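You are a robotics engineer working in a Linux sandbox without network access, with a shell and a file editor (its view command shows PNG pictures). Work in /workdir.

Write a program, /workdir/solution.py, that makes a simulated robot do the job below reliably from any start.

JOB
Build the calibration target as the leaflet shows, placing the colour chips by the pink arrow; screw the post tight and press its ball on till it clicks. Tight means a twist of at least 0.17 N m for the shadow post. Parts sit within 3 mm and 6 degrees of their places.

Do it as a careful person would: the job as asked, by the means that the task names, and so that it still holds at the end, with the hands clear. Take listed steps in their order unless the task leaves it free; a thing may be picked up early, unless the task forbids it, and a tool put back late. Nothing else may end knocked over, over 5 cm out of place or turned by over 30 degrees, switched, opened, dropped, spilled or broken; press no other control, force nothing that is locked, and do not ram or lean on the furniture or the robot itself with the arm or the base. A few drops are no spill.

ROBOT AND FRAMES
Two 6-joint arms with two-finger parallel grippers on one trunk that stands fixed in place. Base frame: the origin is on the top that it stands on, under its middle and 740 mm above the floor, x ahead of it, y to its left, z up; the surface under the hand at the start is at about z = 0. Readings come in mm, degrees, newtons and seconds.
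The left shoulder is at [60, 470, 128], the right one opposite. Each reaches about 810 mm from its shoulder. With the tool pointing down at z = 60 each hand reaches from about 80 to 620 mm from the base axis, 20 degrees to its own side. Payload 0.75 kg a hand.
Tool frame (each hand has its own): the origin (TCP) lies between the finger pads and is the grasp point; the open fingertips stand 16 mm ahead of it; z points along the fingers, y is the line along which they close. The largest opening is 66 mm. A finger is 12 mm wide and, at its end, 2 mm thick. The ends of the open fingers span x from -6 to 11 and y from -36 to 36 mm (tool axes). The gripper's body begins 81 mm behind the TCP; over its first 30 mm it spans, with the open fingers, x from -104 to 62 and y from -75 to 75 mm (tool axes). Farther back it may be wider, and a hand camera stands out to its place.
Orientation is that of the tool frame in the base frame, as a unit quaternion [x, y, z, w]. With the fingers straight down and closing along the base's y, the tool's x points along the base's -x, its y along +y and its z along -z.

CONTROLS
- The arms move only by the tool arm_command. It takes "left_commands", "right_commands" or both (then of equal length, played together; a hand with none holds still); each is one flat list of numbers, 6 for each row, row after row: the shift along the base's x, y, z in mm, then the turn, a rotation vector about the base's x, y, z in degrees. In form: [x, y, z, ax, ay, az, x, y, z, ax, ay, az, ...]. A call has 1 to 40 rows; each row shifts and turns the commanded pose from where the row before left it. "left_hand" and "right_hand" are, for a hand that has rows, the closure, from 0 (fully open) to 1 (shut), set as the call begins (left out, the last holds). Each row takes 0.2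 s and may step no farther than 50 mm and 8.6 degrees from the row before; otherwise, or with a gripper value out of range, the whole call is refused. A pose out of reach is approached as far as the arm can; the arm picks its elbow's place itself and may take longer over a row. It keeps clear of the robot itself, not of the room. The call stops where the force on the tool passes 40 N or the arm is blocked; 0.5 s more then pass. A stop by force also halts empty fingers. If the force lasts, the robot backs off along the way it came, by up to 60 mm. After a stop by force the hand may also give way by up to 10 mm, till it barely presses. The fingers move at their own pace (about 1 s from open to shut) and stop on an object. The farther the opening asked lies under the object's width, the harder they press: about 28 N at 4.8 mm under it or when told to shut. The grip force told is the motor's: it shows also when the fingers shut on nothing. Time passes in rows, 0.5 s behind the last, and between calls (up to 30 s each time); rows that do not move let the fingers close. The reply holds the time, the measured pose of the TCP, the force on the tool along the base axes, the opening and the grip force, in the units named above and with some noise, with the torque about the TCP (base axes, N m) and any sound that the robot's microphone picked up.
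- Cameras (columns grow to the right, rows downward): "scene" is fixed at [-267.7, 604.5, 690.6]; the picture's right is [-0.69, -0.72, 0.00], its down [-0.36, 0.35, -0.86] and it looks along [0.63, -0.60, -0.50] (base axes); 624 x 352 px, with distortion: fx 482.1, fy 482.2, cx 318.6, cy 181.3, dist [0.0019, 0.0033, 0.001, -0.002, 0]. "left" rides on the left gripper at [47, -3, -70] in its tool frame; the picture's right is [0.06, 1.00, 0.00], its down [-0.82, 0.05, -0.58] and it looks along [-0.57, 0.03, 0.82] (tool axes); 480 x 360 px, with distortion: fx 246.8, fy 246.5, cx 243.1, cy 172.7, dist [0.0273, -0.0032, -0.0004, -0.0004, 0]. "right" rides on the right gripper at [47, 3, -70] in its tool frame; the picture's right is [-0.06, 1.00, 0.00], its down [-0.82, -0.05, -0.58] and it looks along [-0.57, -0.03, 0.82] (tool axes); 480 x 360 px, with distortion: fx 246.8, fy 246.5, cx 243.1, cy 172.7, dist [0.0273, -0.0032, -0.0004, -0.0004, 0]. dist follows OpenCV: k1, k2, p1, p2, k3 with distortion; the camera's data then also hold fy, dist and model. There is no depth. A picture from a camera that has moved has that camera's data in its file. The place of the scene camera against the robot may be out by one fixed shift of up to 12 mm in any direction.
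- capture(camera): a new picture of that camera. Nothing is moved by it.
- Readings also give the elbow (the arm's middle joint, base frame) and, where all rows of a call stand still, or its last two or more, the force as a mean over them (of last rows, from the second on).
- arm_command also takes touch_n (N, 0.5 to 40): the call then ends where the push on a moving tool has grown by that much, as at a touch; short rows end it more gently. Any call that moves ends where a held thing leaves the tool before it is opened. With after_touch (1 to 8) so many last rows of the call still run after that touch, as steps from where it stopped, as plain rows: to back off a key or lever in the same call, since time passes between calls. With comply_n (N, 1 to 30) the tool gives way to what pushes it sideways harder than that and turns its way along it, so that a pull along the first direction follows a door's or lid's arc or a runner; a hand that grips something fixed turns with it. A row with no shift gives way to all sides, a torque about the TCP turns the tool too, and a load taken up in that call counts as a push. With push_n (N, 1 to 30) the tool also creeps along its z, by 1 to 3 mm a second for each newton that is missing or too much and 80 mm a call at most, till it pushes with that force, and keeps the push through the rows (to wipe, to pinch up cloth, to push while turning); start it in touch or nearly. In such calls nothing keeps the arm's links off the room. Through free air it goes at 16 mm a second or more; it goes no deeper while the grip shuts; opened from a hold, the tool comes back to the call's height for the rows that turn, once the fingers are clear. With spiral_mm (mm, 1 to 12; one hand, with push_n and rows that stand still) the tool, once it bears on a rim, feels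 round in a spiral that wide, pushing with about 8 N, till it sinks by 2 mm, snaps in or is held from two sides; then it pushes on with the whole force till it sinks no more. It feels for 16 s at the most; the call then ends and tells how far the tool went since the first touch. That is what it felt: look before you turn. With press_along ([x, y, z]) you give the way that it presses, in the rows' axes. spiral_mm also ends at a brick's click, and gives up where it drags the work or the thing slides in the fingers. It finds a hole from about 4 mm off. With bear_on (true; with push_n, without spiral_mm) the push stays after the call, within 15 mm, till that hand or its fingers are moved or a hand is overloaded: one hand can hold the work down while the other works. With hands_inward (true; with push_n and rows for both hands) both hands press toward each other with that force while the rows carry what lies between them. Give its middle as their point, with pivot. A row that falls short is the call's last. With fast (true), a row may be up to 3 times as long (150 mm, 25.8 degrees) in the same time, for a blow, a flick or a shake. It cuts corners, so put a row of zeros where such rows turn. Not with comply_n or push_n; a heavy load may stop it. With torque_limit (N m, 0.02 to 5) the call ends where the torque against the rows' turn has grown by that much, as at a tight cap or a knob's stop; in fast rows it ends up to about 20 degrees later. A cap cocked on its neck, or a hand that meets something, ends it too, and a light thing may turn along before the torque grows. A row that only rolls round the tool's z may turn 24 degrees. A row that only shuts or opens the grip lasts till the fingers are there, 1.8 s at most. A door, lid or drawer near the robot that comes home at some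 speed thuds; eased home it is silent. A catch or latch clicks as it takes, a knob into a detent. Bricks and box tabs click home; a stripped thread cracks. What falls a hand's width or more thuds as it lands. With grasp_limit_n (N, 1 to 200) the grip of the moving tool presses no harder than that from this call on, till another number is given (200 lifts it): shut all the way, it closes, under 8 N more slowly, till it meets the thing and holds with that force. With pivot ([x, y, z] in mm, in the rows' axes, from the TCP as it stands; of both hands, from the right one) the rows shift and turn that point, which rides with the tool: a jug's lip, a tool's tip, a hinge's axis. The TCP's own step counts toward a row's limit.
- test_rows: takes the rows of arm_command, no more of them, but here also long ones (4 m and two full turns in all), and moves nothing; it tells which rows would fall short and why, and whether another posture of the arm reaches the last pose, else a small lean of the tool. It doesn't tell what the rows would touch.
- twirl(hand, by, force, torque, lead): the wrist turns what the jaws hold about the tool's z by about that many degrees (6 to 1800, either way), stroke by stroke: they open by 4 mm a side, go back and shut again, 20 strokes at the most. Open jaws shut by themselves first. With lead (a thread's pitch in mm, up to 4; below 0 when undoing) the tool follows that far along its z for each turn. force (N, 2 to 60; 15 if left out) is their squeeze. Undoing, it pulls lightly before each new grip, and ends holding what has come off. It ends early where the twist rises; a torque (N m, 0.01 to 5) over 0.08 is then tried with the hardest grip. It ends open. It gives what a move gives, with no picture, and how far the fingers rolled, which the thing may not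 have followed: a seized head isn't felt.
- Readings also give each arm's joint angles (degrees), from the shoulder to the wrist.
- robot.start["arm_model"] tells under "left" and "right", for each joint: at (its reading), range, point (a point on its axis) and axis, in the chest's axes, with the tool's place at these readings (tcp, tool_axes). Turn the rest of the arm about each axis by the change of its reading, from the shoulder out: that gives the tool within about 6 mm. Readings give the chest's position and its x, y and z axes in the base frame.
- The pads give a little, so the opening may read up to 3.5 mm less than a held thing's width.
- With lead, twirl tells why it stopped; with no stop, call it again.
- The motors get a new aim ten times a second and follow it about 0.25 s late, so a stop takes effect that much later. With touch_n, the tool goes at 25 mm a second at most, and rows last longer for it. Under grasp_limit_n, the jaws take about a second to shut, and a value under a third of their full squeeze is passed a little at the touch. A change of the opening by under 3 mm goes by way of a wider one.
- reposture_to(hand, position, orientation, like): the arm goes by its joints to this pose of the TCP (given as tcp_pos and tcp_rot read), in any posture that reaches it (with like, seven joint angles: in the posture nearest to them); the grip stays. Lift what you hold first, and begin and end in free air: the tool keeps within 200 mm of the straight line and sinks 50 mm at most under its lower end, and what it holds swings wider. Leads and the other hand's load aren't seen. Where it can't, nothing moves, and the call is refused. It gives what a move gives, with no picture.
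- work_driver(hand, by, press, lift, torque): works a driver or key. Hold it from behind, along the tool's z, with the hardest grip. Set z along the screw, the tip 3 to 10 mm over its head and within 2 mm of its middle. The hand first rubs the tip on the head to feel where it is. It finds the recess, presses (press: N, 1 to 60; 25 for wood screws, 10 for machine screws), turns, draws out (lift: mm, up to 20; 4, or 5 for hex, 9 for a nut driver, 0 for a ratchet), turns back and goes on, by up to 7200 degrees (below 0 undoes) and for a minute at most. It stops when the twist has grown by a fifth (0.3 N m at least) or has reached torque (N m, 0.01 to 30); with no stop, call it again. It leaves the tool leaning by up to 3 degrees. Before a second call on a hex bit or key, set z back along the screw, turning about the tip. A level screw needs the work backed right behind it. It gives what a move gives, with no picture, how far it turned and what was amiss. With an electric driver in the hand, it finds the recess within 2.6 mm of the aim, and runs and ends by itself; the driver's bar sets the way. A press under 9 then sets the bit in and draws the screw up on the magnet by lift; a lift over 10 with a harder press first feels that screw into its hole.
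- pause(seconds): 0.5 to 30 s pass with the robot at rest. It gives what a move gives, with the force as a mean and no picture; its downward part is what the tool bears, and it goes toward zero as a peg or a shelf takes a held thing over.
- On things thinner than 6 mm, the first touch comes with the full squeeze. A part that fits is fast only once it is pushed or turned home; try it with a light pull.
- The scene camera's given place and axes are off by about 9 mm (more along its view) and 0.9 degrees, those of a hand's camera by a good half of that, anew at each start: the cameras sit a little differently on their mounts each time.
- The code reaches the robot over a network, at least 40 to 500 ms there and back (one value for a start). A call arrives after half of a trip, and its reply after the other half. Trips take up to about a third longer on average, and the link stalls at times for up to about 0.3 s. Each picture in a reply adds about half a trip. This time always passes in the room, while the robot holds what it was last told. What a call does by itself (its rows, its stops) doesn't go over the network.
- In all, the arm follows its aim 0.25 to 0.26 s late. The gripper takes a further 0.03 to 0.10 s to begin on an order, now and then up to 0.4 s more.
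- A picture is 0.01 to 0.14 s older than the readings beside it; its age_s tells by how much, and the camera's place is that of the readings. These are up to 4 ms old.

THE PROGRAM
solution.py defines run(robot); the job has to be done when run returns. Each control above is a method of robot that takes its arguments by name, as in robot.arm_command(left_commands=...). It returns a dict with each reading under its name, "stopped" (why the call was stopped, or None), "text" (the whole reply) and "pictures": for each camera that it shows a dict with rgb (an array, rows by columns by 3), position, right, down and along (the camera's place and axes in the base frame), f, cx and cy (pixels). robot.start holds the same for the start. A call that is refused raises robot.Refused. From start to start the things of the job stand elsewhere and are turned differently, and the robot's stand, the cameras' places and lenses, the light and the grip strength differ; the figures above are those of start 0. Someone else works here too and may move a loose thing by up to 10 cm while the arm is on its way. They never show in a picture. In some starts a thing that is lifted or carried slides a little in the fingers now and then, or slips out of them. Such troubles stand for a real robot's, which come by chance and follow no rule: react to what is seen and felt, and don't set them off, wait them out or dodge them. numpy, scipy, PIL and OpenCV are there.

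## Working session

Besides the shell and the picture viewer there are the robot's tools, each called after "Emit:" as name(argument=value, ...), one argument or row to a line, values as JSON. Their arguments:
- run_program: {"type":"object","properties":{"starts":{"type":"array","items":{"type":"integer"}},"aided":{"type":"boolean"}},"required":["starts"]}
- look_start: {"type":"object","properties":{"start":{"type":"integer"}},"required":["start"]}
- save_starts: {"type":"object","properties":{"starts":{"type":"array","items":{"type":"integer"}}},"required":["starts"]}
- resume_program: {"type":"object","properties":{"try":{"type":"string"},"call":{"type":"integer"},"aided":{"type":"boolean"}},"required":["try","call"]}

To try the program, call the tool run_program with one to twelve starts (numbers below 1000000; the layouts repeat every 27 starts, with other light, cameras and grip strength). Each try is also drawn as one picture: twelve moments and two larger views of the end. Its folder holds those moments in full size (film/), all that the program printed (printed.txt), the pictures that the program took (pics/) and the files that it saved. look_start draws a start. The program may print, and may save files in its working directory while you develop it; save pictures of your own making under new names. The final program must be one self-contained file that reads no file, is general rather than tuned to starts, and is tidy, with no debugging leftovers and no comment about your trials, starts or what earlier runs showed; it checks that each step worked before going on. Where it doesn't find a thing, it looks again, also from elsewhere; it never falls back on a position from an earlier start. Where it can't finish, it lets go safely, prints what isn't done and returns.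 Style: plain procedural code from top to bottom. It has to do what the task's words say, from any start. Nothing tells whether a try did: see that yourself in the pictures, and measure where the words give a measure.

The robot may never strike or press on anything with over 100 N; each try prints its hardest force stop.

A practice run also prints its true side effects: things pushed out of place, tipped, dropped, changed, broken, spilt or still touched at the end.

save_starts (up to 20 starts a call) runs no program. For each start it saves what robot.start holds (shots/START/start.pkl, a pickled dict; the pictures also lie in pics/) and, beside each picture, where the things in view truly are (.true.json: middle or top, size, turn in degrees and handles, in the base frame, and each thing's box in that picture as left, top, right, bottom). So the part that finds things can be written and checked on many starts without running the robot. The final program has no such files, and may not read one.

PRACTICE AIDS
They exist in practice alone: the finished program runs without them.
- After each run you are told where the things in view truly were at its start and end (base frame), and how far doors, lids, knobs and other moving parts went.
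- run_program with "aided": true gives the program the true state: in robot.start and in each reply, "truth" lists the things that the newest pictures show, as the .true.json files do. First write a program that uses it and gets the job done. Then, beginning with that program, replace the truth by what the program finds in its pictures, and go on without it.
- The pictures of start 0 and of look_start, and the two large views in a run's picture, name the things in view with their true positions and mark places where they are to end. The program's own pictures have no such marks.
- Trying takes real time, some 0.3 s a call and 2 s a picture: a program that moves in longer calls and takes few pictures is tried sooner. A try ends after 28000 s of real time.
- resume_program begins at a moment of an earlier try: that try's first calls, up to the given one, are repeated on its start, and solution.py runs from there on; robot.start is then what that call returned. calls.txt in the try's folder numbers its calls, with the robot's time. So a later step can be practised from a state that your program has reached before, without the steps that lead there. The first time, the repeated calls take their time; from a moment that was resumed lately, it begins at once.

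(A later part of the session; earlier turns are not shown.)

```bash
cd /workdir && ls -la . src dev && cat src/10_core.py
```

```text
.:
total 76
drwxr-xr-x  9 agent agent  4096 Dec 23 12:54 .
drwxr-xr-x 22 root  root   4096 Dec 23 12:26 ..
drwxr-xr-x  2 agent agent  4096 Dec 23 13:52 __pycache__
drwxr-xr-x  2 agent agent  4096 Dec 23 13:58 dev
drwxr-xr-x  2 agent agent  4096 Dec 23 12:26 pics
drwxr-xr-x 19 agent agent  4096 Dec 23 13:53 runs
drwxr-xr-x 32 agent agent  4096 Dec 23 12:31 shots
-rw-r--r--  1 agent agent 37756 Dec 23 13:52 solution.py
drwxr-xr-x  2 agent agent  4096 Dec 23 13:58 src
drwxr-xr-x  3 agent agent  4096 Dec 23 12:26 start0

dev:
total 11092
drwxr-xr-x 2 agent agent    4096 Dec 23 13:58 .
drwxr-xr-x 9 agent agent    4096 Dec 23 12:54 ..
-rw-r--r-- 1 agent agent  995252 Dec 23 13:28 a.png
-rw-r--r-- 1 agent agent 1583929 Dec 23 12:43 b.png
-rw-r--r-- 1 agent agent    3314 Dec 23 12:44 ba.py
-rw-r--r-- 1 agent agent    4834 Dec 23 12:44 ba10.pkl
-rw-r--r-- 1 agent agent    4834 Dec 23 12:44 ba3.pkl
-rw-r--r-- 1 agent agent    4834 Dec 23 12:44 ba4.pkl
-rw-r--r-- 1 agent agent    4834 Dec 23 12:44 ba7.pkl
-rwxr-xr-x 1 agent agent     166 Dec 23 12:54 build.sh
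-rw-r--r-- 1 agent agent    1488 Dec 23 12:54 exp1.py
-rw-r--r-- 1 agent agent    1464 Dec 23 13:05 exp2.py
-rw-r--r-- 1 agent agent     934 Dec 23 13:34 exp3.py
-rw-r--r-- 1 agent agent     658 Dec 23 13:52 exp4.py
-rw-r--r-- 1 agent agent    2921 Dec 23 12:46 fing.py
-rw-r--r-- 1 agent agent     251 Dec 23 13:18 g1.py
-rw-r--r-- 1 agent agent     775 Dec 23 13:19 g2.py
-rw-r--r-- 1 agent agent    2386 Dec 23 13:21 g3.py
-rw-r--r-- 1 agent agent     809 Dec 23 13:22 g4.py
-rw-r--r-- 1 agent agent    1697 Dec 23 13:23 g5.py
-rw-r--r-- 1 agent agent    1412 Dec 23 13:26 g6.py
-rw-r--r-- 1 agent agent    1660 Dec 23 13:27 g7.py
-rw-r--r-- 1 agent agent    1290 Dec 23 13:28 g8.py
-rw-r--r-- 1 agent agent     626 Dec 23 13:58 g9.py
-rw-r--r-- 1 agent agent    2005 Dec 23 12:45 kcal.py
-rw-r--r-- 1 agent agent    1790 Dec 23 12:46 kcal2.py
-rw-r--r-- 1 agent agent    1066 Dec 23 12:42 kin.py
-rw-r--r-- 1 agent agent 2898081 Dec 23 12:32 m0.png
-rw-r--r-- 1 agent agent 2818094 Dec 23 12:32 m1.png
-rw-r--r-- 1 agent agent     325 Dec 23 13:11 m1.py
-rw-r--r-- 1 agent agent 2875670 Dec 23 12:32 m2.png
-rw-r--r-- 1 agent agent     387 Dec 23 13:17 m2.py
-rw-r--r-- 1 agent agent     820 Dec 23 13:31 m3.py
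-rw-r--r-- 1 agent agent     733 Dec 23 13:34 m4.py
-rw-r--r-- 1 agent agent     273 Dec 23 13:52 m5.py
-rw-r--r-- 1 agent agent     600 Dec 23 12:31 mont.py
-rw-r--r-- 1 agent agent    2807 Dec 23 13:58 off.py
-rw-r--r-- 1 agent agent    2321 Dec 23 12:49 play.py
-rw-r--r-- 1 agent agent    1286 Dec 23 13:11 rec.py
-rw-r--r-- 1 agent agent    1106 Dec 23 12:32 tab.py
-rw-r--r-- 1 agent agent     694 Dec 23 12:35 u.py
-rw-r--r-- 1 agent agent     361 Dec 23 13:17 v1.py
-rw-r--r-- 1 agent agent     293 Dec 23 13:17 v2.py
-rw-r--r-- 1 agent agent    2898 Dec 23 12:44 vis0.py

src:
total 64
drwxr-xr-x 2 agent agent  4096 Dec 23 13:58 .
drwxr-xr-x 9 agent agent  4096 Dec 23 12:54 ..
-rw-r--r-- 1 agent agent 11893 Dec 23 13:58 10_core.py
-rw-r--r-- 1 agent agent 10221 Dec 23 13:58 20_vision.py
-rw-r--r-- 1 agent agent  9850 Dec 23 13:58 30_plate.py
-rw-r--r-- 1 agent agent  4421 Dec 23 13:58 40_parts.py
-rw-r--r-- 1 agent agent  9406 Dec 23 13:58 50_search.py
"""Builds the calibration target: three rings, six colour chips, the shadow post and its ball.

Lengths are in mm, angles in degrees and poses are 4 x 4 matrices. The right hand does the work
and is guided by its own camera, which is first calibrated on its fingers and on the plate.
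The dict w holds all that is known about the robot and the table.
"""
import cv2
import numpy as np
from numpy.linalg import inv, norm
from scipy.ndimage import map_coordinates
from scipy.optimize import least_squares
from scipy.spatial.transform import Rotation

JOINTS = [0, 1, 3, 4, 5, 6]
DEAD_BAND = np.array([0.25, 0.53, 0.40, 0.13, 0.10, 0.25])
MAX_GAP = 66.0
TRAVEL_Z = 165.0
UP = np.array([0.0, 0.0, 1.0])


class Unfinished(Exception):
    """A step of the job could not be done."""


# ---------------------------------------------------------------- geometry

def pose(rotation=None, position=(0, 0, 0)):
    result = np.eye(4)
    if rotation is not None:
        result[:3, :3] = rotation
    result[:3, 3] = position
    return result


def turn(vector):
    return Rotation.from_rotvec(vector, degrees=True).as_matrix()


def turn_vector(rotation):
    return Rotation.from_matrix(rotation).as_rotvec(degrees=True)


def yawed(angle, position=(0, 0, 0)):
    return pose(turn([0, 0, angle]), position)


def shift(x, y, z):
    return pose(None, (x, y, z))


def from_six(six):
    return pose(turn(six[3:]), six[:3])


def to_six(transform):
    return np.r_[transform[:3, 3], turn_vector(transform[:3, :3])]


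def nudged(place, six):
    """The pose shifted along, and turned about, the axes of the frame that it is given in."""
    return pose(turn(six[3:]) @ place[:3, :3], place[:3, 3] + six[:3])


def difference(place, reference):
    return np.r_[place[:3, 3] - reference[:3, 3], turn_vector(place[:3, :3] @ reference[:3, :3].T)]


def apply(transform, points):
    return np.asarray(points, float) @ transform[:3, :3].T + transform[:3, 3]


def unit(vectors):
    return vectors / np.maximum(norm(vectors, axis=-1, keepdims=True), 1e-9)


def angle_between(a, b):
    return np.degrees(np.arccos(np.clip(unit(np.asarray(a, float)) @ unit(np.asarray(b, float)), -1, 1)))


def tilt_of(transform):
    return angle_between(transform[:3, 2], [0, 0, 1])


def hand_down(yaw, pitch=0.0, roll=0.0):
    """Tool axes with the fingers down; the camera looks toward yaw, and pitch raises its gaze."""
    return turn([0, 0, yaw]) @ turn([0, -pitch, 0]) @ turn([roll, 0, 0]) @ np.diag([-1.0, 1.0, -1.0])


def grid(*axes):
    return np.stack(np.meshgrid(*axes, indexing="ij"), -1).astype(float)


def circle(count):
    angles = np.arange(count) * 2 * np.pi / count
    return np.c_[np.cos(angles), np.sin(angles), np.zeros(count)]


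def box_corners(half_x, half_y, bottom, top):
    return grid((-half_x, half_x), (-half_y, half_y), (bottom, top)).reshape(-1, 3)


# ---------------------------------------------------------------- kinematics

def read_arm(start, side):
    model = start["arm_model"][side]
    chest = pose(Rotation.from_matrix(np.transpose(start["chest axes"])).as_matrix(), start["chest position"])
    tool = pose(Rotation.from_matrix(np.transpose(model["tool_axes"])).as_matrix(), model["tcp"])
    return {"at": np.array(model["at"])[JOINTS], "range": np.array(model["range"])[JOINTS],
            "points": apply(chest, model["point"])[JOINTS],
            "axes": unit(np.array(model["axis"])[JOINTS] @ chest[:3, :3].T), "tool": chest @ tool}


def chain(arm, joints):
    """Tool poses and their Jacobians for rows of joint angles."""
    frames = np.tile(np.eye(4), (len(joints), 1, 1))
    axes, points = [], []
    for j, (axis, point) in enumerate(zip(arm["axes"], arm["points"])):
        axes.append(frames[:, :3, :3] @ axis)
        points.append(frames[:, :3, :3] @ point + frames[:, :3, 3])
        step = np.tile(np.eye(4), (len(joints), 1, 1))
        step[:, :3, :3] = turn(np.outer(joints[:, j] - arm["at"][j], axis))
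        step[:, :3, 3] = point - step[:, :3, :3] @ point
        frames = frames @ step
    frames = frames @ arm["tool"]
    axes, points = np.stack(axes, 1), np.stack(points, 1)
    sweeps = np.radians(np.cross(axes, frames[:, None, :3, 3] - points))
    return frames, np.concatenate([sweeps, axes], 2).transpose(0, 2, 1)


def forward(arm, joints):
    frames = chain(arm, np.atleast_2d(joints))[0]
    return frames if np.ndim(joints) == 2 else frames[0]


def inverse(arm, targets, seeds):
    """Joint angles for a stack of tool poses, and whether each is reached."""
    joints = np.array(np.broadcast_to(seeds, (len(targets), 6)), float)
    for _ in range(25):
        frames, jacobian = chain(arm, joints)
        error = np.c_[targets[:, :3, 3] - frames[:, :3, 3],
                      turn_vector(targets[:, :3, :3] @ frames[:, :3, :3].transpose(0, 2, 1))]
        if np.abs(error).max() < 0.002:
            break
        across = jacobian.transpose(0, 2, 1)
        step = np.linalg.solve(across @ jacobian + 0.002 * np.eye(6), across @ error[..., None])[..., 0]
        joints += step * np.minimum(1, 25 / np.maximum(np.abs(step).max(1, keepdims=True), 1e-9))
    return joints, np.abs(error).max(1) < 0.05


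def true_tool(w, joints=None):
    """Where the tool really is at these joint readings."""
    return w["level"] @ forward(w["arm"], (w["joints"] if joints is None else joints) + w["offsets"])


def reach(w, targets):
    """Joint readings for a stack of true tool poses, and each one's room to the joint limits."""
    targets = inv(w["level"]) @ targets
    outward = targets[:, :2, 3] - 200 * targets[:, :2, 2] - w["arm"]["points"][0, :2]
    bearing = np.degrees(np.arctan2(outward[:, 1], outward[:, 0]))
    heading = np.degrees(np.arctan2(-targets[:, 0, 1], targets[:, 1, 1]))
    seeds = np.tile([0.0, 10, 85, 0, 80, 0], (len(targets), 1))
    seeds[:, 0], seeds[:, 5] = bearing, bearing - heading
    joints, reached = inverse(w["arm"], targets, seeds)
    joints = (joints - w["offsets"] + 180) % 360 - 180
    limits = w["arm"]["range"].copy()
    limits[2, 0], limits[3], limits[4, 0] = 22, (-80, 80), 12
    room = np.minimum(joints - limits[:, 0], limits[:, 1] - joints).min(1)
    return joints, np.where(reached, room, -99.0)


# ---------------------------------------------------------------- motion

def read_pose(reply, side):
    return pose(Rotation.from_quat(reply[side + "_tcp_rot"]).as_matrix(), reply[side + "_tcp_pos"])


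def take_reading(w, reply):
    seed = np.array(reply["right_joint angles"])[JOINTS]
    w["joints"] = inverse(w["arm"], read_pose(reply, "right")[None], seed)[0][0]
    w["gap"] = reply["right_finger_gap"]
    w["reply"] = reply
    return reply


def rows_between(poses):
    rows = []
    for a, b in zip(poses[:-1], poses[1:]):
        row = difference(b, a)
        count = int(max(norm(row[:3]) / 49, norm(row[3:]) / 8.5)) + 1
        rows += [row / count] * count
    return rows


def send(w, rows, gap=None, **options):
    if gap is not None:
        options["right_hand"] = float(np.clip(1 - gap / MAX_GAP, 0, 1))
    for first in range(0, len(rows), 40):
        numbers = [float(x) for x in np.ravel(rows[first:first + 40])]
        reply = take_reading(w, w["robot"].arm_command(right_commands=numbers, **options))
        if reply["stopped"]:
            break
    return reply


def follow(w, path, gap=None, **options):
    """Runs through rows of joint angles, aiming past each by the joints' dead band."""
    before, slack = w["joints"], w["slack"]
    aims, last = [before + slack], before
    for joints in path:
        slack = np.where(np.abs(joints - last) > 0.02, np.sign(joints - last) * DEAD_BAND, slack)
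        if len(aims) == 1:
            aims.append(before + slack)
        aims.append(joints + slack)
        last = joints
    reply = send(w, rows_between(forward(w["arm"], np.array(aims))), gap, **options)
    moved = (w["joints"] - before) * np.sign(slack) > 0.1
    w["slack"] = np.where(moved, slack, np.clip(slack + last - w["joints"], -DEAD_BAND, DEAD_BAND))
    w["aim"] = aims[-1]
    return reply


def glide(w, target, step=20.0, gap=None, **options):
    """Moves the tool along a straight line to a true pose."""
    here = true_tool(w)
    travel, swing = target[:3, 3] - here[:3, 3], turn_vector(target[:3, :3] @ here[:3, :3].T)
    count = int(max(norm(travel) / step, norm(swing) / 6)) + 1
    stops = np.array([pose(turn(swing * s) @ here[:3, :3], here[:3, 3] + travel * s)
                      for s in np.arange(1, count + 1) / count])
    joints, reached = inverse(w["arm"], inv(w["level"]) @ stops, w["joints"] + w["offsets"])
    if not reached.any():
        raise Unfinished("a move is out of the arm's reach")
    return follow(w, joints[reached] - w["offsets"], gap, **options)


def settle(w, target, within=0.5, tries=3):
    """Corrects the tool's place until it is near enough to the target."""
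    for _ in range(tries):
        error = to_six(inv(target) @ true_tool(w))
        if norm(error[:3]) < within and norm(error[3:]) < 2 * within:
            break
        glide(w, target)


def sweep(w, start, goal):
    """Joint angles from one posture to another, with the tool never dipping below its ends."""
    ends = true_tool(w, np.array([start, goal]))
    coarse = true_tool(w, np.linspace(start, goal, 21))
    length = norm(np.diff(coarse[:, :3, 3], axis=0), axis=1).max() * 20
    swing = norm(turn_vector(coarse[1:, :3, :3] @ coarse[:-1, :3, :3].transpose(0, 2, 1)), axis=1).max() * 20
    count = int(max(length / 42, swing / 7.8)) + 1
    path = np.linspace(start, goal, count + 1)[1:]
    frames = true_tool(w, path)
    frames[:, 2, 3] = np.maximum(frames[:, 2, 3], ends[:, 2, 3].min())
    lifted, reached = inverse(w["arm"], inv(w["level"]) @ frames, path + w["offsets"])
    return list(np.where(reached[:, None], lifted - w["offsets"], path))


def raised(w, joints, height):
    """The posture with the tool that high, drawn in toward the shoulder if its reach needs that."""
    frame = true_tool(w, joints)
    if frame[2, 3] >= height:
        return joints
    inward = np.r_[unit(w["arm"]["points"][0, :2] - frame[:2, 3]), 0]
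    options = np.array([shift(*(inward * d + [0, 0, height - frame[2, 3]])) @ frame for d in (0, 15, 30, 50, 80, -30)])
    found, room = reach(w, options)
    found[:, 5] = joints[5] + (found[:, 5] - joints[5] + 180) % 360 - 180
    return found[np.argmax(room > 0)] if (room > 0).any() else joints


def travel(w, target, gap=None):
    """Goes to a true pose, over the top of everything on the table."""
    goal, room = reach(w, target[None])
    if room[0] < 0:
        raise Unfinished("a place is out of the arm's reach")
    here = true_tool(w)
    near = norm(here[:2, 3] - target[:2, 3]) < 25 and np.abs(goal[0] - w["joints"]).max() < 35
    stops = [w["joints"], goal[0]]
    if not near:
        stops[1:1] = [raised(w, w["joints"], TRAVEL_Z), raised(w, goal[0], TRAVEL_Z)]
    path = [q for a, b in zip(stops[:-1], stops[1:]) if np.abs(a - b).max() > 0.01 for q in sweep(w, a, b)]
    reply = follow(w, path or [goal[0]], gap)
    if reply["stopped"] and norm(true_tool(w)[:3, 3] - target[:3, 3]) > 15:
        glide(w, shift(0, 0, 25) @ true_tool(w))
        follow(w, sweep(w, w["joints"], goal[0]))


def set_gap(w, gap, **options):
    return send(w, [np.zeros(6)], gap, **options)


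def park_left_arm(robot):
    """Takes the left hand out to its own side, clear of the right arm."""
    arm, reply = read_arm(robot.start, "left"), robot.start
    for _ in range(3):
        joints = np.array(reply["left_joint angles"])[JOINTS]
        if abs(joints[0]) < 15:
            return
        path = forward(arm, np.linspace(joints, [0, -5, 80, 0, 105, 0], 20))
        reply = robot.arm_command(left_commands=[float(x) for x in np.ravel(rows_between(path)[:40])])
    raise Unfinished("the left arm does not get out of the way")
```

```bash
cd /workdir && cat src/20_vision.py src/30_plate.py
```

```text
# ---------------------------------------------------------------- camera

FINGER_BACK = np.array([[8.45, 1.72, 16], [15.76, 17.22, -20]])
FINGER_FACE = np.array([[-1.12, -0.22, 16], [-21.4, 5.5, -40]])
FINGER_BLADE = np.array([[8.45, -0.3, 16], [8.45, 1.72, 16], [-1.12, -0.3, 16], [19.8, 25.8, -40], [19.8, 5.5, -40],
                         [-21.4, 5.5, -40], [-21.4, 25.8, -40], [-32, 8.5, -70], [-32, 38, -70], [22, 38, -55]])
FINGER_ROOT = np.array([[25, 13, -37], [25, 60, -37], [25, 60, -55], [25, 8, -55], [5, 8, -55], [5, 60, -55]])


def reported_camera(picture):
    axes = np.column_stack([picture["right"], picture["down"], picture["along"]])
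    return pose(Rotation.from_matrix(axes).as_matrix(), picture["position"])


def project(view, points):
    """Pixels of points given in the base frame."""
    local = apply(inv(view["camera"]), points)
    depth = np.maximum(local[..., 2], 1.0)
    x, y = np.clip(local[..., 0] / depth, -2, 2), np.clip(local[..., 1] / depth, -2, 2)
    k1, k2, p1, p2, k3 = view["dist"]
    r = x * x + y * y
    gain = 1 + r * (k1 + r * (k2 + r * k3))
    return np.stack([view["cx"] + view["f"] * (x * gain + 2 * p1 * x * y + p2 * (r + 2 * x * x)),
                     view["cy"] + view["fy"] * (y * gain + p1 * (r + 2 * y * y) + 2 * p2 * x * y)], -1)


def sight_lines(view, pixels):
    matrix = np.array([[view["f"], 0, view["cx"]], [0, view["fy"], view["cy"]], [0, 0, 1.0]])
    flat = cv2.undistortPoints(np.reshape(pixels, (-1, 1, 2)).astype(float), matrix, np.array(view["dist"], float))
    return unit(np.c_[flat[:, 0], np.ones(len(flat))]) @ view["camera"][:3, :3].T


def sample(image, pixels):
    flat = np.reshape(pixels, (-1, 2)).T[::-1]
    if image.ndim == 2:
        return map_coordinates(image, flat, order=1, mode="nearest").reshape(pixels.shape[:-1])
    return np.stack([sample(image[..., c], pixels) for c in range(image.shape[2])], -1)


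def is_free(free, pixels):
    column, row = np.round(pixels[..., 0]).astype(int), np.round(pixels[..., 1]).astype(int)
    inside = (column >= 2) & (column < free.shape[1] - 2) & (row >= 2) & (row < free.shape[0] - 2)
    return inside & (free[np.where(inside, row, 0), np.where(inside, column, 0)] > 0)


def without(view, bodies, margin=2):
    """The view with the outlines of some convex bodies marked as hidden."""
    free = view["free"].copy()
    for points in bodies:
        hull = cv2.convexHull(np.round(project(view, points)).astype(np.int32))
        cv2.fillConvexPoly(free, hull, 0)
        cv2.polylines(free, [hull], True, 0, 2 * margin + 1)
    return dict(view, free=free)


def on_both_fingers(points, gap):
    return [(points + [0, gap / 2, 0]) * [1, side, 1] for side in (1, -1)]


def locate_view(w, view):
    """Gives a view its camera pose and finger mask under the present calibration."""
    view["tool"] = true_tool(w, view["joints"])
    view["camera"] = view["tool"] @ w["mount"]
    view["free"] = np.ones(view["grey"].shape, np.uint8)
    fingers = on_both_fingers(FINGER_BLADE, view["gap"]) + on_both_fingers(FINGER_ROOT, view["gap"])
    view["free"] = without(view, [apply(view["tool"], points) for points in fingers])["free"]
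    return view


def edge_field(colour):
    """The edges of a picture as complex numbers: their strength, and twice their direction."""
    logs = np.log(colour + 25)
    field = ((cv2.Sobel(logs, -1, 1, 0) + 1j * cv2.Sobel(logs, -1, 0, 1)) ** 2).mean(2)
    field /= np.abs(field) + 0.04
    return cv2.GaussianBlur(field.real, (0, 0), 0.8) + 1j * cv2.GaussianBlur(field.imag, (0, 0), 0.8)


def look(w):
    picture = w["robot"].capture(camera="right")["pictures"]["right"]
    tool = reported_camera(picture) @ inv(w["nominal_mount"])
    w["joints"] = inverse(w["arm"], tool[None], w["joints"])[0][0]
    colour = cv2.GaussianBlur(np.asarray(picture["rgb"], np.float32), (0, 0), 0.7)
    view = {key: picture[key] for key in ("f", "fy", "cx", "cy", "dist")}
    view.update(colour=colour, grey=cv2.cvtColor(colour, cv2.COLOR_RGB2GRAY), edges=edge_field(colour),
                joints=w["joints"], gap=w["gap"])
    return locate_view(w, view)


def laid_on(view, image, points):
    """The picture laid onto a grid of points, and which of them it shows."""
    pixels = project(view, points).astype(np.float32)
    flat = cv2.remap(image, pixels[..., 0], pixels[..., 1], cv2.INTER_LINEAR, borderMode=cv2.BORDER_REPLICATE)
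    return flat, is_free(view["free"], pixels)


def mosaic(views, images, points):
    """The mean of one image per view over a grid of points, with near and steep views counting most."""
    total, weight = 0.0, 1e-12
    for view, image in zip(views, images):
        flat, shown = laid_on(view, np.float32(image), points)
        sight = view["camera"][:3, 3] - points
        trust = shown * (sight[..., 2] / (sight ** 2).sum(-1)) ** 3
        total, weight = total + flat * trust, weight + trust
    return np.float32(total / weight)


# ---------------------------------------------------------------- fitting outlines to pictures
#
# An outline function takes the eye's place in a thing's own frame and gives rows of
# (point, direction along the edge, direction across it, sign). With sign 1 the picture gets
# brighter across the edge; with sign 0 any change of colour counts.

def edge_rows(points, along, across, sign):
    points = np.asarray(points, float)
    return np.c_[points, np.broadcast_to(along, points.shape), np.broadcast_to(across, points.shape),
                 np.full(len(points), float(sign))]


def measure_edges(view, place, outline, span):
    """Seeks each edge point across its edge: points, pixels found, normals and contrasts."""
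    rows = outline(apply(inv(place), view["camera"][:3, 3]))
    pixels = project(view, apply(place, rows[:, :3]))
    free = is_free(view["free"], pixels)
    rows, pixels = rows[free], pixels[free]
    along = unit(project(view, apply(place, rows[:, :3] + 0.1 * rows[:, 3:6])) - pixels)
    across = project(view, apply(place, rows[:, :3] + 0.1 * rows[:, 6:9])) - pixels
    normals = np.c_[-along[:, 1], along[:, 0]]
    normals *= np.where((normals * across).sum(1) < 0, -1, 1)[:, None]
    steps = np.arange(-span - 1.5, span + 1.6, 0.5)
    line = pixels[:, None] + steps[:, None] * normals[:, None]
    profile = sum(sample(view["colour"], line + side * along[:, None]) for side in (-1, 0, 1)) / 3
    change = profile[:, 4:] - profile[:, :-4]
    slope = np.where(rows[:, 9:] > 0, change.mean(2), norm(change, axis=2) / np.sqrt(3))
    steps = steps[2:-2]
    peak = (slope[:, 1:-1] >= slope[:, :-2]) & (slope[:, 1:-1] > slope[:, 2:]) & is_free(view["free"], line[:, 3:-3])
    merit = np.where(peak, slope[:, 1:-1], 0) * np.exp(-(steps[1:-1] / span) ** 2)
    best, index = merit.argmax(1) + 1, np.arange(len(rows))
    before, top, after = (slope[index, best + k] for k in (-1, 0, 1))
    offset = steps[best] + 0.25 * np.clip((before - after) / np.minimum(before - 2 * top + after, -1e-6), -1, 1)
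    contrast = np.where(merit.max(1) > 0, top, 0) / (profile.mean((1, 2)) + 25)
    return rows[:, :3], pixels + offset[:, None] * normals, normals, contrast


def fit_outline(views, guess, outline, spread, spans=(5, 3, 2), start=None):
    """Fits a thing's pose to its edges in several views, held near the guess by spread.

    Spread is the expected error along and about the views' axes. Gives the pose, the share of
    its visible edge points that lie on an edge of the picture, and the number of those points.
    """
    six = np.zeros(6) if start is None else difference(start, guess)
    prior = 1 / np.asarray(spread, float) ** 2
    share, count = 0.0, 0
    for span in spans:
        found = [measure_edges(view, nudged(guess, six), outline, span) for view in views]
        contrast = np.concatenate([edges[3] for edges in found])
        if len(contrast) < 6:
            return guess, 0.0, 0

        def misses(values):
            place = nudged(guess, values)
            return np.concatenate([((project(view, apply(place, points)) - pixels) * normals).sum(1)
                                   for view, (points, pixels, normals, _) in zip(views, found)])

        miss = misses(six)
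        jacobian = np.column_stack([(misses(six + 0.01 * axis) - miss) / 0.01 for axis in np.eye(6)])
        trust, step, left = np.clip((contrast - 0.02) / 0.06, 0, 1), np.zeros(6), miss
        for width in (span, span / 2, span / 3, span / 4):
            weight = trust / (1 + (left / width) ** 2) ** 2 / (0.45 * span) ** 2
            step = -np.linalg.solve(jacobian.T @ (jacobian * weight[:, None]) + np.diag(prior),
                                    jacobian.T @ (weight * miss) + prior * six)
            left = miss + jacobian @ step
        six = six + step
        good = trust * np.exp(-(left / 1.0) ** 2)
        share, count = good.mean(), good.sum()
    return nudged(guess, six), share, count


def match_outline(views, outline, axes, points):
    """How well the outline, turned by axes, lies on edges at each of some points near each other."""
    total, weight = 0.0, 12.0
    for view in views:
        place = pose(axes, points.mean(0))
        rows = outline(apply(inv(place), view["camera"][:3, 3]))
        along = project(view, apply(place, rows[:, :3] + 0.1 * rows[:, 3:6])) - project(view, apply(place, rows[:, :3]))
        pixels = project(view, points[:, None] + rows[:, :3] @ axes.T)
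        free = is_free(view["free"], pixels)
        at = np.where(free[..., None], np.round(pixels), 0).astype(int)
        total -= (free * view["edges"][at[..., 1], at[..., 0]] * (unit(along) @ [1, -1j]) ** 2).real.sum(1)
        weight += free.sum(1)
    return total / weight


def best_views(views, point, count=3):
    """The views that show the surroundings of a point best."""
    rated = []
    for view in views:
        sight = view["camera"][:3, 3] - point
        shown = is_free(view["free"], project(view, point + 18 * circle(6))).mean()
        if shown > 0.4 and sight @ view["camera"][:3, 2] < 0:
            rated.append((shown * sight[2] / (sight @ sight), view))
    rated.sort(key=lambda entry: -entry[0])
    return [view for rating, view in rated[:count] if rating > 0.4 * rated[0][0]]


# ---------------------------------------------------------------- the plate and the calibration
#
# The plate's frame has its origin at the foot of the stud and its x toward the pink arrow.

TABLE_AREA = (40, 560, -590, 200)
BOARD_TOP = 10.0
BOARD_HALF = (150.0, 280.0)
PLATE_THICKNESS = 16.0
PLATE_APOTHEM = 79.2
FRAME_HEIGHT = 5.0
STUD_HEIGHT = 24.0
POCKET_RADIUS = 60.0


def table_grid(cell, z, border=0):
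    x0, x1, y0, y1 = TABLE_AREA
    return grid(np.arange(x0 - border, x1 + border, cell), np.arange(y0 - border, y1 + border, cell), [z])[:, :, 0]


def pocket(index):
    return yawed(30 + 60 * index) @ shift(POCKET_RADIUS, 0, 0)


POCKET_SIDES = [pocket(index) @ yawed(90 * side) for index in range(6) for side in range(4)]


def plate_outline(eye):
    rows = []
    for side in POCKET_SIDES:
        out, along, middle = side[:3, 0], side[:3, 1], side[:3, 3]
        for half, facing, length in ((14.6, 1, 11), (11.15, -1, 7)):
            z = 0.0 if ((eye - middle) @ out - half) * facing > 0 else FRAME_HEIGHT
            points = middle + out * half + np.outer(np.linspace(-length, length, 6), along) + [0, 0, z]
            rows.append(edge_rows(points, along, out * facing, 1))
    for side in POCKET_SIDES[::4]:
        out, along = side[:3, 0], side[:3, 1]
        rows.append(edge_rows(out * PLATE_APOTHEM + np.outer([-38, -32, -26, -20, 20, 26, 32, 38], along), along, -out, 1))
    return np.vstack(rows)


def finger_outline(gap):
    rows = []
    for (a, b), outward in ((FINGER_BACK, [1, 1, 0]), (FINGER_FACE, [0, -1, 0])):
        for side, points in zip((1, -1), on_both_fingers(np.linspace(a, b, 18)[2:-2], gap)):
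            rows.append(edge_rows(points, unit(points[1] - points[0]), np.multiply(outward, [1, side, 1]), 1))
    return np.vstack(rows)


def mount_from_fingers(w, views):
    """The camera's pose in the tool frame, from the fingers that stand still in all the views."""
    colour = np.median([view["colour"] for view in views], axis=0).astype(np.float32)
    view = dict(views[0], colour=colour, camera=w["nominal_mount"], free=np.ones(colour.shape[:2], np.uint8))
    rows = finger_outline(views[0]["gap"])
    shifts = np.mgrid[-18:19:1.5, -10:11:1.5, -18:19:1.5].reshape(3, -1).T
    brightness = np.log(colour.mean(2) + 5)
    inner, outer = (sample(brightness, project(view, shifts[:, None] + rows[::2, :3] + side * rows[::2, 6:9]))
                    for side in (-1, 1))
    start = shift(*shifts[np.minimum(outer - inner, 0.8).sum(1).argmax()])
    about_lens = shift(*w["nominal_mount"][:3, 3])
    centred = rows - np.r_[about_lens[:3, 3], np.zeros(7)]
    place, share, _ = fit_outline([view], about_lens, lambda eye: centred, [8, 8, 8, 0.6, 0.6, 0.6],
                                  (6, 4, 3, 2, 2), start @ about_lens)
    return about_lens @ inv(place) @ w["nominal_mount"] if share > 0.5 else w["nominal_mount"]


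def plate_candidates(view):
    """Likely places of the plate in one view, by the pattern of its six dark frames."""
    cell = 2.0
    points = table_grid(cell, BOARD_TOP + PLATE_THICKNESS + 3, 100)
    flat, seen = laid_on(view, np.log(view["grey"] + 8), points)
    dark = np.clip(cv2.GaussianBlur(flat, (0, 0), 4) - cv2.GaussianBlur(flat, (0, 0), 1), -0.3, 0.3) * seen
    options = []
    for angle in range(0, 60, 5):
        pattern = np.zeros((101, 101), np.float32)
        for index in range(6):
            corners = apply(yawed(angle) @ pocket(index), [[13, 13, 0], [-13, 13, 0], [-13, -13, 0], [13, -13, 0]])
            cv2.polylines(pattern, [np.round((corners[:, 1::-1] / cell + 50) * 16).astype(np.int32)], True, 1, 2, shift=4)
        pattern = cv2.GaussianBlur(pattern, (0, 0), 1) - cv2.GaussianBlur(pattern, (0, 0), 4)
        score = cv2.filter2D(dark.astype(np.float32), -1, pattern)
        at = np.unravel_index(score.argmax(), score.shape)
        options.append((score[at], yawed(angle, [*points[at][:2], BOARD_TOP + PLATE_THICKNESS])))
    return [place for _, place in sorted(options, key=lambda option: -option[0])[:2]]


def plate_in_view(view, guess=None):
    """The plate's pose as this view sees it (up to its six-fold symmetry) and the fit's support."""
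    best = (None, 0.0)
    for start in ([] if guess is None else [guess]) + [None]:
        for place in [start] if start is not None else plate_candidates(view):
            place, share, count = fit_outline([view], place, plate_outline, [15, 15, 20, 5, 5, 5], (6, 4, 3, 2, 2))
            if share > 0.6 and count > max(best[1], 90):
                best = (place, count)
        if best[0] is not None:
            break
    return best


def nearest_sixth(place, reference):
    angle = to_six(inv(place) @ reference)[5]
    return place @ yawed(60 * np.round(angle / 60))


def turn_to_arrow(views, place):
    """The plate's pose with its x toward the pink arrow, or None if no arrow shows."""
    pinkness = np.zeros(6)
    for view in views:
        for k in range(6):
            pixels = project(view, apply(place @ yawed(60 * k), [[x, y, 1] for x in (68, 71, 74) for y in (-2, 0, 2)]))
            if is_free(view["free"], pixels).all():
                red, green, blue = np.median(sample(view["colour"], pixels), axis=0)
                pinkness[k] += (red - green) / (red + 10) > 0.25 and blue > 0.95 * green
    return place @ yawed(60 * pinkness.argmax()) if pinkness.max() > 0 else None


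def aimed_at(w, point, distance, yaw, pitch=0.0, roll=0.0, off_axis=22.0):
    """The tool pose whose camera sees the point from that far, that far off the tool's z."""
    axes = hand_down(yaw, pitch, roll)
    line = axes @ [-np.sin(np.radians(off_axis)), 0, np.cos(np.radians(off_axis))]
    return pose(axes, np.asarray(point) - line * distance - axes @ w["mount"][:3, 3])


def solve_calibration(w, sightings):
    """Finds the joints' offsets and the camera's mount from sightings (joints, plate in camera)."""
    joints = np.array([q for q, _ in sightings])
    seen = np.array([plate for _, plate in sightings])
    mount = w["finger_mount"]
    first = forward(w["arm"], joints[0] + w["offsets"]) @ mount @ seen[0]
    spread = np.r_[1, 0.6, 0.6, 3, 3, 3, 0.4, 0.3, 0.6, 0.3, 0.3, 0.5, np.full(6, 100)]

    def misses(values):
        places = inv(first @ from_six(values[12:])) @ forward(w["arm"], joints + values[:6]) @ from_six(values[6:12]) @ mount @ seen
        return np.r_[places[:, :3, 3].ravel() / 0.25, turn_vector(places[:, :3, :3]).ravel() / 0.12, values / spread]

    values = least_squares(misses, np.r_[w["offsets"], np.zeros(12)], loss="soft_l1").x
    w["offsets"], w["mount"], w["level"] = values[:6], from_six(values[6:12]) @ mount, np.eye(4)
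    plate = first @ from_six(values[12:])
    if tilt_of(plate) < 2:
        heading = np.degrees(np.arctan2(plate[1, 0], plate[0, 0]))
        height = PLATE_THICKNESS + (BOARD_TOP if plate[2, 3] > PLATE_THICKNESS + BOARD_TOP / 2 else 0)
        w["level"] = yawed(heading, [plate[0, 3], plate[1, 3], height]) @ inv(plate)
    else:
        w["level"] = shift(0, 0, -apply(plate, 88 * circle(6) - PLATE_THICKNESS * UP)[:, 2].min())
    w["plate"] = w["level"] @ plate


def calibrate(w):
    """Calibrates the arm and its camera on the plate, seen from many sides; gives those views."""
    middle = w["plate"][:3, 3]
    outward = middle[:2] - w["arm"]["points"][0, :2]
    bearing = np.degrees(np.arctan2(outward[1], outward[0]))
    sightings, views = [], []
    for yaw, pitch, roll, distance in ((-100, 0, 0, 215), (-100, -12, 15, 250), (-40, 20, 0, 215), (0, -12, 0, 250),
                                       (0, 0, -18, 220), (40, 18, 12, 230), (100, 0, 0, 215), (130, -14, 0, 230)):
        target = aimed_at(w, middle, distance, bearing + yaw, pitch, roll)
        if reach(w, target[None])[1][0] < 3 or target[0, 3] > 470:
            continue
        follow(w, sweep(w, w["joints"], reach(w, target[None])[0][0]), MAX_GAP)
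        view = look(w)
        place, _ = plate_in_view(view, w["plate"])
        if place is not None:
            place = nearest_sixth(place, w["plate"])
            if len(sightings) > 2 and norm(place[:3, 3] - w["plate"][:3, 3]) > 15:
                sightings, views = [], []
            sightings.append((view["joints"], inv(view["camera"]) @ place))
            views.append(view)
            solve_calibration(w, sightings)
            middle = w["plate"][:3, 3]
    plate = turn_to_arrow([locate_view(w, view) for view in views], w["plate"]) if len(sightings) >= 4 else None
    if plate is None:
        return []
    w["plate"] = plate
    pixels = [project(view, apply(plate, 32 * circle(12))) for view in views]
    w["white"] = np.median(np.vstack([sample(view["colour"], at[is_free(view["free"], at)])
                                      for view, at in zip(views, pixels)]), axis=0)
    return views


def survey(w):
    """Views that between them show the whole work area twice."""
    views = []
    for x, y, yaw, pitch in ((250, -400, 0, -25), (200, -280, 30, -25), (175, -50, 0, -18), (340, -200, 20, -10),
                             (310, -50, 120, -12), (440, -170, 170, -12), (440, -450, 90, -25), (300, -510, 90, -12)):
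        travel(w, pose(hand_down(yaw, pitch), (x, y, 235)), MAX_GAP)
        views.append(look(w))
    return views


def find_plate(w, views):
    place, _ = max((plate_in_view(view) for view in views), key=lambda found: found[1])
    if place is not None:
        w["plate"] = place
    return place is not None


def new_world(robot):
    start = robot.start
    mount = inv(read_pose(start, "right")) @ reported_camera(start["pictures"]["right"])
    w = {"robot": robot, "arm": read_arm(start, "right"), "offsets": np.zeros(6), "level": np.eye(4),
         "slack": np.zeros(6), "nominal_mount": mount, "mount": mount, "parts": {}, "placed": [], "held": None}
    take_reading(w, start)
    return w
```

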